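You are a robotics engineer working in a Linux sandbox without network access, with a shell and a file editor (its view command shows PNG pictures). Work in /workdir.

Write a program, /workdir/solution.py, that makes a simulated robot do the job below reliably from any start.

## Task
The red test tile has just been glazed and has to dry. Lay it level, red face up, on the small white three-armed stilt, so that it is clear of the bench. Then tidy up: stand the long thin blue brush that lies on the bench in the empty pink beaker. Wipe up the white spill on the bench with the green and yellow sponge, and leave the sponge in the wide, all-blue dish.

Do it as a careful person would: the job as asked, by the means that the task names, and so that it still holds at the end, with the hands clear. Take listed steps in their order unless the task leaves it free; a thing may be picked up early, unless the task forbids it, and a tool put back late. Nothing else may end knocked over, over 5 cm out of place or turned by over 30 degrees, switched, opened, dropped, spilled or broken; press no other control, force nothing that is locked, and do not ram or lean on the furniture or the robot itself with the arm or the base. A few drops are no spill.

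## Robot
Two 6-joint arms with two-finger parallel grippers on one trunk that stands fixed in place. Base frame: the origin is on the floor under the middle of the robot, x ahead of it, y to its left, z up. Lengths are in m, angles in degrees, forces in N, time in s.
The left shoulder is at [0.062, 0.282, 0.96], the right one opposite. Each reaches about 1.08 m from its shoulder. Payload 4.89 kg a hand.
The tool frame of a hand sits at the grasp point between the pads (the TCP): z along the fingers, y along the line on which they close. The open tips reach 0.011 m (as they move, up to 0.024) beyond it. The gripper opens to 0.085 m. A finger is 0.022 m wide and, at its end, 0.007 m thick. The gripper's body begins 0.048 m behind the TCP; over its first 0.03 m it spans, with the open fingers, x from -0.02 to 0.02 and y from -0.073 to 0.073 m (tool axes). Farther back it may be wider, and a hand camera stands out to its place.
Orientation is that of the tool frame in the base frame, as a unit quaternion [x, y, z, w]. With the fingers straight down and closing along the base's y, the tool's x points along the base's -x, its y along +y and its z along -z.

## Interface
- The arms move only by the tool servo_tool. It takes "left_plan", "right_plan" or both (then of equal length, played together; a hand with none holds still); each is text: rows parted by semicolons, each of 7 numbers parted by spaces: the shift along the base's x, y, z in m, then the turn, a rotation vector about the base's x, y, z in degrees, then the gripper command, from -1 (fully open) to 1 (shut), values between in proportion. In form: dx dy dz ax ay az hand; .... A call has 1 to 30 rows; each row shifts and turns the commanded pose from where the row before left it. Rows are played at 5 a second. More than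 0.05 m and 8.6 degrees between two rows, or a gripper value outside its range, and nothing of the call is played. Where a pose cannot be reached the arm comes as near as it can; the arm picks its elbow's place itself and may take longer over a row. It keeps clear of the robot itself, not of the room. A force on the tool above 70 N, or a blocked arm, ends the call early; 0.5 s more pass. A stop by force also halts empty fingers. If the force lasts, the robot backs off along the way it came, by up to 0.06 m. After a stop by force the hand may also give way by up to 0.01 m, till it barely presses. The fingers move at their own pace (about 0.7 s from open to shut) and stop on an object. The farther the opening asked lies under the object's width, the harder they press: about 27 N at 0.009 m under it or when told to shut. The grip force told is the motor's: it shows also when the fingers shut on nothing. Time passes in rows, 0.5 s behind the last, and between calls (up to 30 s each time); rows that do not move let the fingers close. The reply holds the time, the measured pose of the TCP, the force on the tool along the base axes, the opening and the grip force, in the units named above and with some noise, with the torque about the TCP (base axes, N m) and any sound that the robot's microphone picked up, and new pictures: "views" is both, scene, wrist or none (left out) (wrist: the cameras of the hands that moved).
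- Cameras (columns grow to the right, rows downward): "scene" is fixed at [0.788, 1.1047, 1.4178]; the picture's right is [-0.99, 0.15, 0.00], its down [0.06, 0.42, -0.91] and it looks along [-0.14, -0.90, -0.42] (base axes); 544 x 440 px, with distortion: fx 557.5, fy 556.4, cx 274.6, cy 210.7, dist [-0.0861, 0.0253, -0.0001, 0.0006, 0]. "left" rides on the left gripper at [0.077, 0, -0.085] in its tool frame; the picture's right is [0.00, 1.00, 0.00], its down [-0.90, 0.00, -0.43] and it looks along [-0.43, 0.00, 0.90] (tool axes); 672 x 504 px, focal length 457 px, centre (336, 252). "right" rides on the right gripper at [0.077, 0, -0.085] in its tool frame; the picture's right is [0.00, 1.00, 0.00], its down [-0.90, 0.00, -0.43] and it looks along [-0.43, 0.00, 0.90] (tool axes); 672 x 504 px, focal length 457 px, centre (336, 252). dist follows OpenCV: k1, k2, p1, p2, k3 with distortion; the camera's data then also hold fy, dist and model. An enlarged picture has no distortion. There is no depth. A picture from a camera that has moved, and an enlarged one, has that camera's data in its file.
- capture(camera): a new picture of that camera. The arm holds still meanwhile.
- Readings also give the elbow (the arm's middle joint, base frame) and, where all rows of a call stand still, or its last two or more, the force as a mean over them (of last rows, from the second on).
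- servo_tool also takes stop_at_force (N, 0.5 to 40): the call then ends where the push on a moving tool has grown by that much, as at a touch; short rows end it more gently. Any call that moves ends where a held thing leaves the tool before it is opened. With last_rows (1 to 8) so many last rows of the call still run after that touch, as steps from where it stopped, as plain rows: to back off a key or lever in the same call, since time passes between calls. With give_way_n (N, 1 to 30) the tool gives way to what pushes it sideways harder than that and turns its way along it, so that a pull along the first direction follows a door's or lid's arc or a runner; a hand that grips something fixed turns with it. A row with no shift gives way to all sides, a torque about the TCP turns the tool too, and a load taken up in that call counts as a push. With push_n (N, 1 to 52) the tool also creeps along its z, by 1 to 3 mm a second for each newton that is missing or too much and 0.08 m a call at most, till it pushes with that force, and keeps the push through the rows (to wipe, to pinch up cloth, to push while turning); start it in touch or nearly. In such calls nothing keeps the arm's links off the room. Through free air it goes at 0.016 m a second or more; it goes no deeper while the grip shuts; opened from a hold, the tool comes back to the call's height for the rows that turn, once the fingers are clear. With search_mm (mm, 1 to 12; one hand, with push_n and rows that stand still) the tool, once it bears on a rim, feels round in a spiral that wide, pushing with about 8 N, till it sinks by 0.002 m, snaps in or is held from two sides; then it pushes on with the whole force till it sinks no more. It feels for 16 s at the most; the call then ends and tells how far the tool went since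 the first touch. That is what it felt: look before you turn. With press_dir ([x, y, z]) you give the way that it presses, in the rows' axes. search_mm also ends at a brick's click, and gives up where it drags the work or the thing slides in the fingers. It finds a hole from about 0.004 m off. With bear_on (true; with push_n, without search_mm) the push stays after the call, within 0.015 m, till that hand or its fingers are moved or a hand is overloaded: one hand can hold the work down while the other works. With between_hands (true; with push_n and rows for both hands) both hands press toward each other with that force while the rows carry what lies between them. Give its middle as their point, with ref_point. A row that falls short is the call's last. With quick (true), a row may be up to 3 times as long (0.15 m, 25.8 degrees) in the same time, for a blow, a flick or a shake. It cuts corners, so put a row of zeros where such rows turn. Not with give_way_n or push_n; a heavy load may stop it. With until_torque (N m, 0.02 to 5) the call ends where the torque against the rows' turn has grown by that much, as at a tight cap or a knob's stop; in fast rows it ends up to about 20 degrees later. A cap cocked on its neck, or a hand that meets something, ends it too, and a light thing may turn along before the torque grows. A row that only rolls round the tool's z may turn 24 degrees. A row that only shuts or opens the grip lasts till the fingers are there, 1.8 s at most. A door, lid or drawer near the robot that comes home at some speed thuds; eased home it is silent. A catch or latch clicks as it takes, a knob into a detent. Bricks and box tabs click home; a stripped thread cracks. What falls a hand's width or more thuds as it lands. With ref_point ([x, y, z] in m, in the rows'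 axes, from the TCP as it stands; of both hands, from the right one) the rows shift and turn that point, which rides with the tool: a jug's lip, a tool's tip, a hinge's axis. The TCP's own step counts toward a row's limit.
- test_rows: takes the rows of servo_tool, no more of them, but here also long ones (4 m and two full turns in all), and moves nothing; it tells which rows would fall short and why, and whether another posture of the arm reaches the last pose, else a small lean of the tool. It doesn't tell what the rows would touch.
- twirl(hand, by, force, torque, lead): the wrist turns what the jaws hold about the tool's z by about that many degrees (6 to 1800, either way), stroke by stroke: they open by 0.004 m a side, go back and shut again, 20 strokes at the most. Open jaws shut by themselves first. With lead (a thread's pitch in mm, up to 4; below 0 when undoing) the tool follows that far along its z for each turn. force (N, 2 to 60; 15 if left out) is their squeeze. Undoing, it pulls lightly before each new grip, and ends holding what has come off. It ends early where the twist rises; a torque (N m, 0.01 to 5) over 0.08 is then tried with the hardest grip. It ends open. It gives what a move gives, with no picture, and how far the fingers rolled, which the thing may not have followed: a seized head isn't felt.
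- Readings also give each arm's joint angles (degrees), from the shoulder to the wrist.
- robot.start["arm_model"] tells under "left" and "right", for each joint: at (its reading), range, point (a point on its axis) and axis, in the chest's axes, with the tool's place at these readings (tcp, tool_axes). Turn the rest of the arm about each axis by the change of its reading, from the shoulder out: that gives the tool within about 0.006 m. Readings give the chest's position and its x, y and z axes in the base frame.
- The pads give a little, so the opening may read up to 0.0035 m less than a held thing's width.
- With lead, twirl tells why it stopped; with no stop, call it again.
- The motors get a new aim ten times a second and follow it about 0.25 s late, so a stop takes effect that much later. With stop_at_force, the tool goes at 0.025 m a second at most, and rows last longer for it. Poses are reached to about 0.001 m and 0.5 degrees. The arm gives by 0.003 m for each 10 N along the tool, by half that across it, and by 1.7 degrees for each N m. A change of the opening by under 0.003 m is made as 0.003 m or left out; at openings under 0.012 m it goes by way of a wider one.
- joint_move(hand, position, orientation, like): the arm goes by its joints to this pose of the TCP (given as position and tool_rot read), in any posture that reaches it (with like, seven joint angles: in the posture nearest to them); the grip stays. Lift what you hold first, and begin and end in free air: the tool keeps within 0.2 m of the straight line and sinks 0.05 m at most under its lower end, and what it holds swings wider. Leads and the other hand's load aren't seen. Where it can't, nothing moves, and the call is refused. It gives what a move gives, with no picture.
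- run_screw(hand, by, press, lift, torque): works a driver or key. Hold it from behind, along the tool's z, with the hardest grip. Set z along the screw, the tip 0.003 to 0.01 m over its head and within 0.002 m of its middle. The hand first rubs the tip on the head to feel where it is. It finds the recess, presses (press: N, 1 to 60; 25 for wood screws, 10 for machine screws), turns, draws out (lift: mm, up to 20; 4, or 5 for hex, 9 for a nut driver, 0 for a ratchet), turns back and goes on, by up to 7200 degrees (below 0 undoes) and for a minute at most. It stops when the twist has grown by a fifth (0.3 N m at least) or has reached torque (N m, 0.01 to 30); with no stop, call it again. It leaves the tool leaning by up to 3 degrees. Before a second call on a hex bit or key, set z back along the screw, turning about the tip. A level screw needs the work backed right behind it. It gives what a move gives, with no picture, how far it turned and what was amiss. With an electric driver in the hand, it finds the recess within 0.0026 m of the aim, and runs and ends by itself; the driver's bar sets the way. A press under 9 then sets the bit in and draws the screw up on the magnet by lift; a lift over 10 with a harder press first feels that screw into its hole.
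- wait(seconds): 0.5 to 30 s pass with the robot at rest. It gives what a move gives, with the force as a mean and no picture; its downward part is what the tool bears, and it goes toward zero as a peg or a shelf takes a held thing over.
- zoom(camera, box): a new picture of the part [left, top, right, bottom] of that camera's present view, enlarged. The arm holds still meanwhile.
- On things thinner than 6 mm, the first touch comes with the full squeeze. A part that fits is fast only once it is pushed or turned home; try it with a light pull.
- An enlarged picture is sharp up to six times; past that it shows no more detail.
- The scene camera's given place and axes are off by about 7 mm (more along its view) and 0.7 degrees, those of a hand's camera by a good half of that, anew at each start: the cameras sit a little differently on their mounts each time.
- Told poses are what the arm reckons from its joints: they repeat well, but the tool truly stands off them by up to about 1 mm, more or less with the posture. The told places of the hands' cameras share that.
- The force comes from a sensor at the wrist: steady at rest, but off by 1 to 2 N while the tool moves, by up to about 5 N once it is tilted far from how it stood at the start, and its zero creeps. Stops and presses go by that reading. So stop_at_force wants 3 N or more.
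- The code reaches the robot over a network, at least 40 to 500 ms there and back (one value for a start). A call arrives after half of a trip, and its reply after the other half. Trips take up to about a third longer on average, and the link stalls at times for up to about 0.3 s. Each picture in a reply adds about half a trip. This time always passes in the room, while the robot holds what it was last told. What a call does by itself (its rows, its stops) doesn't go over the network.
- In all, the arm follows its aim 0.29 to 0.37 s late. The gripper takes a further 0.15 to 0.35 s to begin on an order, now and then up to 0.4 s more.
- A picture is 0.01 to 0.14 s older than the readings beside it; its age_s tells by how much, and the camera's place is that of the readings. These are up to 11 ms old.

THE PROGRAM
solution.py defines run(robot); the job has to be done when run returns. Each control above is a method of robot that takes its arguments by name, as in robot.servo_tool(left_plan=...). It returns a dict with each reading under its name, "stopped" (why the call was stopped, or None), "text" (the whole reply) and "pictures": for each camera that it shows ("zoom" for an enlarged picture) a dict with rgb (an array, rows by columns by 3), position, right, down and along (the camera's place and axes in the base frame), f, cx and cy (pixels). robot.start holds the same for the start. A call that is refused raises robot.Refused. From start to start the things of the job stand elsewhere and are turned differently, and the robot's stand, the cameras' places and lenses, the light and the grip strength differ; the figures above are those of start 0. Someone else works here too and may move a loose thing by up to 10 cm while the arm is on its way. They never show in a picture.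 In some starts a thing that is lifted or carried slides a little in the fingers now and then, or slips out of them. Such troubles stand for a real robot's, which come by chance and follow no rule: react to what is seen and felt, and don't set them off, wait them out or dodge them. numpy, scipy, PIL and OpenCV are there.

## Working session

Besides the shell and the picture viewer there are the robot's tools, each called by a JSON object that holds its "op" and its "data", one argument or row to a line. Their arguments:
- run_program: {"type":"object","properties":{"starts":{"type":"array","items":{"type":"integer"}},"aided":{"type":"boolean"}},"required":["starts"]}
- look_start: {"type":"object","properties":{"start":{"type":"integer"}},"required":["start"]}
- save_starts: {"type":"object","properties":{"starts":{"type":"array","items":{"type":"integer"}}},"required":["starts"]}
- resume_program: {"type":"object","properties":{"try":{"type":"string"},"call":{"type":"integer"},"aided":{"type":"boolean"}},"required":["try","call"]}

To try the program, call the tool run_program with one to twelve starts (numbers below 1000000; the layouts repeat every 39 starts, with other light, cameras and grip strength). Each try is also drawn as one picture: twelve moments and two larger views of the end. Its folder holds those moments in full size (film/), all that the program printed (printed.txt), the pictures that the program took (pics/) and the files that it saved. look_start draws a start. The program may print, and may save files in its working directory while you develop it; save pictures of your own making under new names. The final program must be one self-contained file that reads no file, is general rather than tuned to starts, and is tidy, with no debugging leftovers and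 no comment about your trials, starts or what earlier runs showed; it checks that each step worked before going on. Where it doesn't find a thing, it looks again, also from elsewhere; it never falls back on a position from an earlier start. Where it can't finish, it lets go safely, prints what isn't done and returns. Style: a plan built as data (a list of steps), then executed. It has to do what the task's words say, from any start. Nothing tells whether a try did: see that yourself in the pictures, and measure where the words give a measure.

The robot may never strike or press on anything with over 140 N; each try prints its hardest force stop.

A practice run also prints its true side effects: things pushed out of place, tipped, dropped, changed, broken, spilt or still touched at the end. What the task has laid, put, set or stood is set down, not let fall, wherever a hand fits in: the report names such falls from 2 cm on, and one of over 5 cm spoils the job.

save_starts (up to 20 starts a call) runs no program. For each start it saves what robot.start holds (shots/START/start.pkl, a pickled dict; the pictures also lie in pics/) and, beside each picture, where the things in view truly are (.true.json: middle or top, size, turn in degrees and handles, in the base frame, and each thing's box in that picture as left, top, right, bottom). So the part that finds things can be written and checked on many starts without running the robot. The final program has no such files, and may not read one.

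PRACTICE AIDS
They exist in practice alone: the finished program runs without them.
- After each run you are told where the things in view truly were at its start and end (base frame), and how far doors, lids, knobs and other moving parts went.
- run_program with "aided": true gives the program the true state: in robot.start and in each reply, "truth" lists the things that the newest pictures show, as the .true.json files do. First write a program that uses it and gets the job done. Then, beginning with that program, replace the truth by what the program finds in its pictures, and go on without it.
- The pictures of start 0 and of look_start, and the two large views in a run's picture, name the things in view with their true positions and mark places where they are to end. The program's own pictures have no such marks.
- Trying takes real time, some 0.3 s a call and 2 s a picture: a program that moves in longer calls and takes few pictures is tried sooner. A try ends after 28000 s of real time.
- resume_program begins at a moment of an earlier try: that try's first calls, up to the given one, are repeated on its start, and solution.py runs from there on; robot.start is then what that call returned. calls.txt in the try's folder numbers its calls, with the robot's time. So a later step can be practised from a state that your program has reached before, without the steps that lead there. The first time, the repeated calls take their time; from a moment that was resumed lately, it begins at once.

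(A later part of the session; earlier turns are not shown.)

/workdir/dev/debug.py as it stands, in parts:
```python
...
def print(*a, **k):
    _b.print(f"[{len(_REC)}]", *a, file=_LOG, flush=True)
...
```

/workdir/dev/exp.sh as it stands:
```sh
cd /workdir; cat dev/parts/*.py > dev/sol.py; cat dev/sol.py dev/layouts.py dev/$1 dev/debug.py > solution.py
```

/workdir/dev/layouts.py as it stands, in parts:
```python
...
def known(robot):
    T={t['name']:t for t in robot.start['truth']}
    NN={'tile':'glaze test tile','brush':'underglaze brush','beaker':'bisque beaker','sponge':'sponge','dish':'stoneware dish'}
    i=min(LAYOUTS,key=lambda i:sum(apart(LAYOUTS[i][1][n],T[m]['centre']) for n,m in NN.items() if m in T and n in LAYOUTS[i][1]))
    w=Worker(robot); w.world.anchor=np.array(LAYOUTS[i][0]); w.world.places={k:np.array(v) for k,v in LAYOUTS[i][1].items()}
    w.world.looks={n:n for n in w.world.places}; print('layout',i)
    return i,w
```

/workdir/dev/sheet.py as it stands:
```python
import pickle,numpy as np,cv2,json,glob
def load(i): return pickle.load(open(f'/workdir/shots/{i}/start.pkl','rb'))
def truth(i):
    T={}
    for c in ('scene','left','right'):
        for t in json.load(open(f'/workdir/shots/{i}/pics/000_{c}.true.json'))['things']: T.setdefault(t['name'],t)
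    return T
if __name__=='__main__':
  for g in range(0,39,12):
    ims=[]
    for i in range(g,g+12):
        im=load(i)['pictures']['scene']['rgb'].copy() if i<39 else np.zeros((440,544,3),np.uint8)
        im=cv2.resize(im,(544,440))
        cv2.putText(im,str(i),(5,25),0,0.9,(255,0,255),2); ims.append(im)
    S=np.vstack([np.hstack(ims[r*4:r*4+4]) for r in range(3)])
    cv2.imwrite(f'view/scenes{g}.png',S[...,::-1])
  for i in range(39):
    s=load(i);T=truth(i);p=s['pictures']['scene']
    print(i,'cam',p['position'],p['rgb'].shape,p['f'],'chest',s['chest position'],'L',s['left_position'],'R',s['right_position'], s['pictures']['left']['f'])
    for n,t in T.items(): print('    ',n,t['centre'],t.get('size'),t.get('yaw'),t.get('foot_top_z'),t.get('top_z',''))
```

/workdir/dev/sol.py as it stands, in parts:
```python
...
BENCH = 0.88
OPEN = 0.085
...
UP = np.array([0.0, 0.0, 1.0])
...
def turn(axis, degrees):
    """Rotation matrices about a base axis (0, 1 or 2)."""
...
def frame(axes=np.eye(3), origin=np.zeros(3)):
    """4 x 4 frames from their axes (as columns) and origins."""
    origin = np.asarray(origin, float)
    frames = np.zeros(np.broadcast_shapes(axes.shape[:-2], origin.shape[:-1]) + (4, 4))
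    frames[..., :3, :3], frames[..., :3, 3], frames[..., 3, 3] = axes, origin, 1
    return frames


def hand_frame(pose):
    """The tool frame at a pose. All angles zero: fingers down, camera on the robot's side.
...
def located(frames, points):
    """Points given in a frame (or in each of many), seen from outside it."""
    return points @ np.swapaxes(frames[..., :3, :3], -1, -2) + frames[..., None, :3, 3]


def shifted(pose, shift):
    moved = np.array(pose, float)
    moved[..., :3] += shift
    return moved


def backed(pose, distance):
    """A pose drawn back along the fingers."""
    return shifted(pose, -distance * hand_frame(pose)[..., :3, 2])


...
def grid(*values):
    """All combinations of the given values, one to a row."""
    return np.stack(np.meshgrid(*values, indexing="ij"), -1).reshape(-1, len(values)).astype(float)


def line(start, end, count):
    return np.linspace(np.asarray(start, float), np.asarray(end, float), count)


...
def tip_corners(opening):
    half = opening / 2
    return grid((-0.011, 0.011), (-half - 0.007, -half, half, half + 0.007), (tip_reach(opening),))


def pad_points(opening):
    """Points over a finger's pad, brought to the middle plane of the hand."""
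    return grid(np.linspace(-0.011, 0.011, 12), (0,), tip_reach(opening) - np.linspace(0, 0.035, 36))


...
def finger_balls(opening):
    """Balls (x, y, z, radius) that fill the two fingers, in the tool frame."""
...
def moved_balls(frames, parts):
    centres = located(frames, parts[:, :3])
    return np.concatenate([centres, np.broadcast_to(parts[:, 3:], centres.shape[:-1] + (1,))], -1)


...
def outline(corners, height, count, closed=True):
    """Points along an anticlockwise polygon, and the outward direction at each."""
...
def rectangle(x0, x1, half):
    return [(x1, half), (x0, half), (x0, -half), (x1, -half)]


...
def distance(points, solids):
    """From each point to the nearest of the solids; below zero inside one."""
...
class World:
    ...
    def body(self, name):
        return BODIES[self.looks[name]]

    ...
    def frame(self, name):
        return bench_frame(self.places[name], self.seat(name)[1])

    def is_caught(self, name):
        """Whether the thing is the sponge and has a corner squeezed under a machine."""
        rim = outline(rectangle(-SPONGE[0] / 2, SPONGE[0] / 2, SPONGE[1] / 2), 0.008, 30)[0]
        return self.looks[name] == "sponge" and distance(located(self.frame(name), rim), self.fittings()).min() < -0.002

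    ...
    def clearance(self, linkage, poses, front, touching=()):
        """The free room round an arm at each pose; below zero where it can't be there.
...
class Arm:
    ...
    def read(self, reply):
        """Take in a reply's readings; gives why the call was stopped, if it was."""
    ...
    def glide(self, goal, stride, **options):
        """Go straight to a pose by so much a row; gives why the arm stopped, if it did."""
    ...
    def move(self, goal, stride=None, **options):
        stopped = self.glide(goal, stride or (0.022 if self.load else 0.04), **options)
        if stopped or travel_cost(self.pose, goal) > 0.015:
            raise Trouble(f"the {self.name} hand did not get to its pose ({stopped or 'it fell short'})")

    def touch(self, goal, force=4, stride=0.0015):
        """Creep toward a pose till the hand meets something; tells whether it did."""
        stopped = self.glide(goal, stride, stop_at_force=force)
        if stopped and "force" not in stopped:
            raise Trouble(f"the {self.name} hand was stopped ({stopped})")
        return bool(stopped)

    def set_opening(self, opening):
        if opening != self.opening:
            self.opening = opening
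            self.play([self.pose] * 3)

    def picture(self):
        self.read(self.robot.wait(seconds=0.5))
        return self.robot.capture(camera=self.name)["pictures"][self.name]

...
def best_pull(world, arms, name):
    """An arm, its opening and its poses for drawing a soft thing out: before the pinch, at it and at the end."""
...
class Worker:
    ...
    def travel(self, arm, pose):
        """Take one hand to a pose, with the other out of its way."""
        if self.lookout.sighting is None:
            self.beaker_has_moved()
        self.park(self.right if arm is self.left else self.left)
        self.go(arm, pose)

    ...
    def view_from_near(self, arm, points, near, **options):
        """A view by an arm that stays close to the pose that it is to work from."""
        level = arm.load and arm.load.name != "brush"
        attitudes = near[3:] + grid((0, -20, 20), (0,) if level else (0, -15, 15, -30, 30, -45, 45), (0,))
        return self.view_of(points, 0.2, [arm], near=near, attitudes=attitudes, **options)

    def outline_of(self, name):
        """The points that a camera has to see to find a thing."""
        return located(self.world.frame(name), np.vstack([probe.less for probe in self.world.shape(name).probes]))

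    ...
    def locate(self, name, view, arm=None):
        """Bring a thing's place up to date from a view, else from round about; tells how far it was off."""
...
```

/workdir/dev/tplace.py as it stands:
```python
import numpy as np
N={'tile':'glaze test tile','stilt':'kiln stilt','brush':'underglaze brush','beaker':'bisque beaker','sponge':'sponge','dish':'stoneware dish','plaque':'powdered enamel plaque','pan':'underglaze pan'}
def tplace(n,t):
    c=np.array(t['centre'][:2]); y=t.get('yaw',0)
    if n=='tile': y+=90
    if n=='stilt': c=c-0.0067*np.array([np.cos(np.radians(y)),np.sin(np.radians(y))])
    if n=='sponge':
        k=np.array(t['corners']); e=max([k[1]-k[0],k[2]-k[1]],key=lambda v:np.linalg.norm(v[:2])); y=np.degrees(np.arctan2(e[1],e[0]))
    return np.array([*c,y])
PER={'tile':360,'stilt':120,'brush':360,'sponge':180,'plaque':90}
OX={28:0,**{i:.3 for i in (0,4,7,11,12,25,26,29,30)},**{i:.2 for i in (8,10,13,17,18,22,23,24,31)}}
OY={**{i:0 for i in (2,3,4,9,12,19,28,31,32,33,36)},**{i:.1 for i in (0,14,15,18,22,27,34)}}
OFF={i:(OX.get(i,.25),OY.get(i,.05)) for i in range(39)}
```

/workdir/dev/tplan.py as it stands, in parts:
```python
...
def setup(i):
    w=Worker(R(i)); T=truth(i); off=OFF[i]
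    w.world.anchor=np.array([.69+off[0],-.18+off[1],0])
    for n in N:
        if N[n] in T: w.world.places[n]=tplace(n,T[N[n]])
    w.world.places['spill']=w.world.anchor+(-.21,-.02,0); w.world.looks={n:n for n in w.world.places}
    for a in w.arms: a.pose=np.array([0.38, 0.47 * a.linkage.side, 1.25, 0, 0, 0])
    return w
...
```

```bash
cd /workdir/dev; cat > tpull6.py <<'E'
from tplan import *
np.set_printoptions(suppress=True,linewidth=200,precision=3)
for i,yaw in ((27,48),(27,35),(27,28),(27,56)):
    w=setup(i); W=w.world; name='sponge'; F=W.frame(name)
    if F[0,0]<0: F=F@frame(turn(2,180))
    C=located(F,np.array([[.045,.03,0]]))[0]; F=frame(turn(2,yaw),C)@frame(origin=(-.045,-.03,0))
    print('layout',i,yaw,F[:2,3]-W.anchor[:2])
    rows=[]
    for arm in w.arms:
     for along in (-.02,-.01,0):
      for opening in (.07,.085):
          for end in (0,180):
            sk,pi,ro,asd=grid(np.arange(-40,41,5),np.arange(-60,61,5),np.arange(-16,17,4),(0,-.005,.005,-.01,.01)).T
            tools=hand_frame(np.column_stack([np.zeros((len(sk),3)),sk+end,pi,ro]))
            tips=np.vstack([tip_corners(x) for x in (opening,.06,.04,.02)])
            tools[:,2,3]=.002-located(tools,tips)[...,2].min(1)
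            pads=located(tools,pad_points(.03)[::7]); b=pads[...,2:]<.032
            tools[:,:2,3]=np.column_stack([np.full(len(sk),along),asd])-(pads[...,:2]*b).sum(1)/b.sum(1)
            fg=moved_balls(frame(origin=BENCH*UP)@tools,finger_balls(opening))
            gaps=(distance(fg[...,:3],[W.body(name)])-fg[...,3]).min(1)
            ok=(gaps>-.003)&((F@tools)[:,0,2]>0); tools,gaps,asd,sk=tools[ok],gaps[ok],asd[ok],sk[ok]
            poses=arm.linkage.poses(F@tools); entries=backed(poses,.04/-tools[:,2,2,None])
            room=np.full(len(poses),.015)
            for s in (0,.5,1):
                r=room>.003
                if r.any(): room[r]=np.minimum(room[r],W.clearance(arm.linkage,(poses+s*(entries-poses))[r],finger_balls(opening),(name,'bench','spill')))
            for k in np.flatnonzero(room>.003):
                rows.append((along,opening,asd[k],sk[k],room[k]*1000,gaps[k]*1000,*poses[k],arm.linkage.side))
    rows=np.array(rows)
    for along in (-.02,-.01,0):
        for el in (4,8,12,16):
            r=rows[(rows[:,0]==along)&(abs(rows[:,11])<=el+.1)]
            if len(r): print(el,r[np.argmax(np.minimum(r[:,4],8)+.5*np.minimum(r[:,5],2)-.1*abs(r[:,3])-.1*abs(r[:,10]))])
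E
time python tpull6.py
```

```text
layout 27 48 [0.087 0.153]
8 [ -0.02    0.085   0.    -40.      4.349  -1.938   1.009   0.059   0.911   8.     30.     -8.      1.   ]
12 [  -0.02     0.085    0.     -30.       4.961    1.405    1.009    0.059    0.912 -162.     -30.      12.       1.   ]
16 [ -0.02    0.085   0.005 -15.      6.903   2.782   1.004   0.061   0.913  33.     30.    -16.      1.   ]
12 [ -0.01    0.07    0.    -25.      5.645  -2.717   1.015   0.065   0.912  23.     35.    -12.      1.   ]
16 [  -0.01     0.07     0.     -15.       7.912    0.172    1.014    0.065    0.913 -147.     -35.      16.       1.   ]
layout 27 35 [0.075 0.156]
4 [  -0.02     0.085   -0.005  -30.       3.266   -1.788    0.997    0.061    0.91  -175.     -30.       4.       1.   ]
8 [ -0.02    0.07    0.    -15.      5.821  -0.647   0.994   0.065   0.911  20.     25.     -8.      1.   ]
12 [  -0.02     0.07     0.      -5.       8.081    2.358    0.995    0.065    0.912 -150.     -25.      12.       1.   ]
16 [  -0.02     0.07     0.       0.      10.256    1.898    0.993    0.065    0.913 -145.     -20.      16.       1.   ]
8 [ -0.01    0.085  -0.005 -40.      4.493  -2.035   1.004   0.066   0.91   -5.     40.      8.      1.   ]
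12 [ -0.01    0.07    0.      0.      3.891   2.012   1.002   0.069   0.912  35.     30.    -12.      1.   ]
16 [  -0.01     0.07    -0.005    0.       8.091   -2.81     1.004    0.067    0.913 -145.     -25.      16.       1.   ]
8 [  0.      0.085  -0.005 -35.      3.869  -1.938   1.012   0.071   0.909  -0.     45.      8.      1.   ]
12 [  0.      0.085  -0.005 -35.      3.869  -1.938   1.012   0.071   0.909  -0.     45.      8.      1.   ]
16 [  0.      0.085  -0.005 -35.      3.869  -1.938   1.012   0.071   0.909  -0.     45.      8.      1.   ]
layout 27 28 [0.069 0.159]
4 [  -0.02     0.085   -0.01   -20.       3.752   -2.969    0.992    0.061    0.91  -172.     -25.       4.       1.   ]
8 [-0.02   0.07  -0.005 -5.     6.097 -2.152  0.99   0.065  0.911 23.    25.    -8.     1.   ]
12 [ -0.02    0.07   -0.005   0.      7.223  -2.679   0.989   0.065   0.912  28.     25.    -12.      1.   ]
16 [  -0.02     0.085   -0.005   15.       7.575    1.815    0.988    0.065    0.913 -137.     -20.      16.       1.   ]
8 [ -0.01    0.085   0.    -30.      5.482   0.575   0.996   0.073   0.911  -2.     30.      8.      1.   ]
12 [ -0.01    0.085  -0.005 -35.      8.811   0.192   0.996   0.069   0.911  -7.     45.     12.      1.   ]
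16 [  -0.01     0.085   -0.01    10.       4.661   -1.397    0.999    0.065    0.913 -142.     -25.      16.       1.   ]
8 [  0.      0.085   0.    -25.      5.326   1.645   1.004   0.077   0.91    3.     40.      8.      1.   ]
12 [  0.      0.085  -0.005 -30.      7.978   1.402   1.005   0.073   0.91   -2.     50.     12.      1.   ]
16 [  0.      0.085  -0.005 -30.      7.978   1.402   1.005   0.073   0.91   -2.     50.     12.      1.   ]
layout 27 56 [0.094 0.152]
8 [  -0.02     0.085    0.01   -40.       3.256   -2.457    1.01     0.062    0.911 -164.     -30.       8.       1.   ]
12 [  -0.02     0.085    0.005  -40.       5.057    2.011    1.014    0.059    0.912 -164.     -30.      12.       1.   ]
16 [ -0.02    0.085   0.005 -30.      7.21    1.61    1.013   0.059   0.913  26.     30.    -16.      1.   ]
16 [ -0.01    0.085   0.    -25.      3.805   3.549   1.022   0.064   0.913  31.     35.    -16.      1.   ]
real	0m11.618s
user	0m11.005s
sys	0m0.747s
```

```bash
cd /workdir/dev; cat > exp_f.py <<'E'
def deep_pinch(W,arm,name='sponge'):
    F=W.frame(name)
    if F[0,0]<0: F=F@frame(turn(2,180))
    best=None
    for opening in (.07,.085):
        sk,pi,ro,al,asd,end=grid(np.arange(-40,41,5),np.arange(15,56,5),np.arange(-16,17,4),(-.03,-.02,-.01,0),(0,-.005,.005),(0,180)).T
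        sg=np.where(end,-1,1)
        tools=hand_frame(np.column_stack([np.zeros((len(sk),3)),sk+end,pi*sg,ro]))
        tips=np.vstack([tip_corners(x) for x in (opening,.06,.04,.02)])
        tools[:,2,3]=.002-located(tools,tips)[...,2].min(1)
        pads=located(tools,pad_points(.03)[::7]); b=pads[...,2:]<.032
        tools[:,:2,3]=np.column_stack([al,asd])-(pads[...,:2]*b).sum(1)/b.sum(1)
        fg=moved_balls(frame(origin=BENCH*UP)@tools,finger_balls(opening))
        gaps=(distance(fg[...,:3],[W.body(name)])-fg[...,3]).min(1)
        cost=.00025*abs(sk)+.0002*pi+.001*abs(ro)+.2*abs(asd)+40*al**2+np.maximum(.002-gaps,0)
        ok=gaps>-.003; tools,cost=tools[ok],cost[ok]
        poses=arm.linkage.poses(F@tools); entries=backed(poses,.04/-tools[:,2,2,None])
        room=np.full(len(poses),.007)
        for s in (0,.5,1):
            r=room>.003
            if r.any(): room[r]=np.minimum(room[r],W.clearance(arm.linkage,(poses+s*(entries-poses))[r],finger_balls(opening),(name,'bench','spill')))
        m=np.where(room>.003,2.5*room-cost,-9); k=np.argmax(m)
        if best is None or m[k]>best[0]: best=(m[k],opening,entries[k],poses[k],(np.linalg.inv(F)@hand_frame(poses[k]))[:2,3].round(3),room[k])
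    return best
def run(robot):
    import os,re
    i,w=known(robot); W=w.world; arm=w.left; name='sponge'
    S=int(re.search(r'start(\d+)',os.getcwd()).group(1))//39%6
    def say(t):
        r=robot.wait(seconds=.5); arm.read(r); f=np.array(r[arm.name+'_contact_force'])
        print(t,round(arm.width*1000),round(arm.squeeze),f.round().astype(int).tolist()); return np.hypot(*f[:2])
    def look(entry):
        w.locate(name,w.view_from_near(arm,w.outline_of(name),entry,subject=name))
        rim=located(W.frame(name),outline(rectangle(-.045,.045,.03),.008,30)[0])
        print('now',W.looks[name],(W.places[name]-W.anchor).round(3).tolist(),'under',round(rim[:,1].max()-W.anchor[1]-.195,4))
    if i==27:
        _,opening,entry,pose,end=best_pull(W,[arm],name)
        arm.set_opening(opening); w.travel(arm,entry); arm.touch(pose,force=10,stride=.004)
        arm.set_opening(.035); arm.glide(shifted(pose,(-.018,.022,0)),.004); say('swung')
        arm.set_opening(.06); arm.move(shifted(arm.pose,(entry-pose)[:3]),stride=.008); arm.set_opening(OPEN); look(entry)
    for attempt in range(3):
        m,opening,entry,pose,loc,room=deep_pinch(W,arm); print('PINCH',round(m,3),opening,pose[3:].round().tolist(),loc,round(room,3))
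        if m<-1: break
        arm.set_opening(opening); w.travel(arm,entry); arm.touch(pose,force=10,stride=.004)
        arm.set_opening({4:.008,5:.018}.get(S,.014)); say('shut')
        base=pose
        if S in (2,3):
            for tw in (45,35,25,15,0):
                base=arm.linkage.poses(hand_frame(shifted(pose,(-.012,0,.004)))@frame(turn(2,tw if S==2 else -tw)))
                if W.clearance(arm.linkage,np.vstack([line(pose,base,5),line(base,shifted(base,(-.09,0,0)),6)]),finger_balls(.02),(name,'bench','spill')).min()>.003: break
            arm.glide(base,.008); say(f'twist{tw}')
        way=np.array([-1,0,.4 if S==1 else 0])
        if S==4:
            for y in (-.5,-.4,-.3,-.2,-.1,0):
                way[1]=y
                if W.clearance(arm.linkage,line(pose,shifted(pose,.07*way),9),finger_balls(.02),(name,'bench','spill')).min()>.003: break
            print('y',y)
        peak=0; st=None
        for k in range(2,9):
            st=arm.glide(shifted(base,(.01*k*way if k<8 else .07*way-(.01,0,0))),.005); f=say(k)
            if st or (peak>8 and f<.5*peak): break
            peak=max(peak,f)
        arm.picture()
        if S in (1,2,3): arm.glide(np.array([*arm.pose[:2],pose[2]+.002,*pose[3:]]),.006)
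        arm.set_opening(.03); arm.set_opening(.06); arm.move(shifted(arm.pose,(entry-pose)[:3]),stride=.008); arm.set_opening(OPEN); look(entry)
        if not W.is_caught(name): print('FREE'); break
E
sh exp.sh exp_f.py; cat > t_f.py <<'E'
from tplan import *
exec(open('exp_f.py').read())
for i in (27,28):
    w=setup(i); t=time.time(); print(deep_pinch(w.world,w.left),time.time()-t)
E
python t_f.py
```

```text
(np.float64(-0.015077509775757787), 0.07, array([ 9.83814758e-01,  5.89474751e-02,  9.53107942e-01, -1.46845157e+02,
       -3.50000000e+01,  1.60000000e+01]), array([ 1.01448103e+00,  6.52801363e-02,  9.13107942e-01, -1.46845157e+02,
       -3.50000000e+01,  1.60000000e+01]), array([-0.014,  0.004]), np.float64(0.007)) 0.7145028114318848
(np.float64(-0.024523809453472517), 0.085, array([ 7.97142040e-01, -3.14787643e-02,  9.49087906e-01, -4.14579549e+00,
        4.50000000e+01,  8.00000000e+00]), array([ 8.37835861e-01, -2.87920465e-02,  9.09087906e-01, -4.14579549e+00,
        4.50000000e+01,  8.00000000e+00]), array([-0.015,  0.002]), np.float64(0.003916763067245477)) 2.7076468467712402
```

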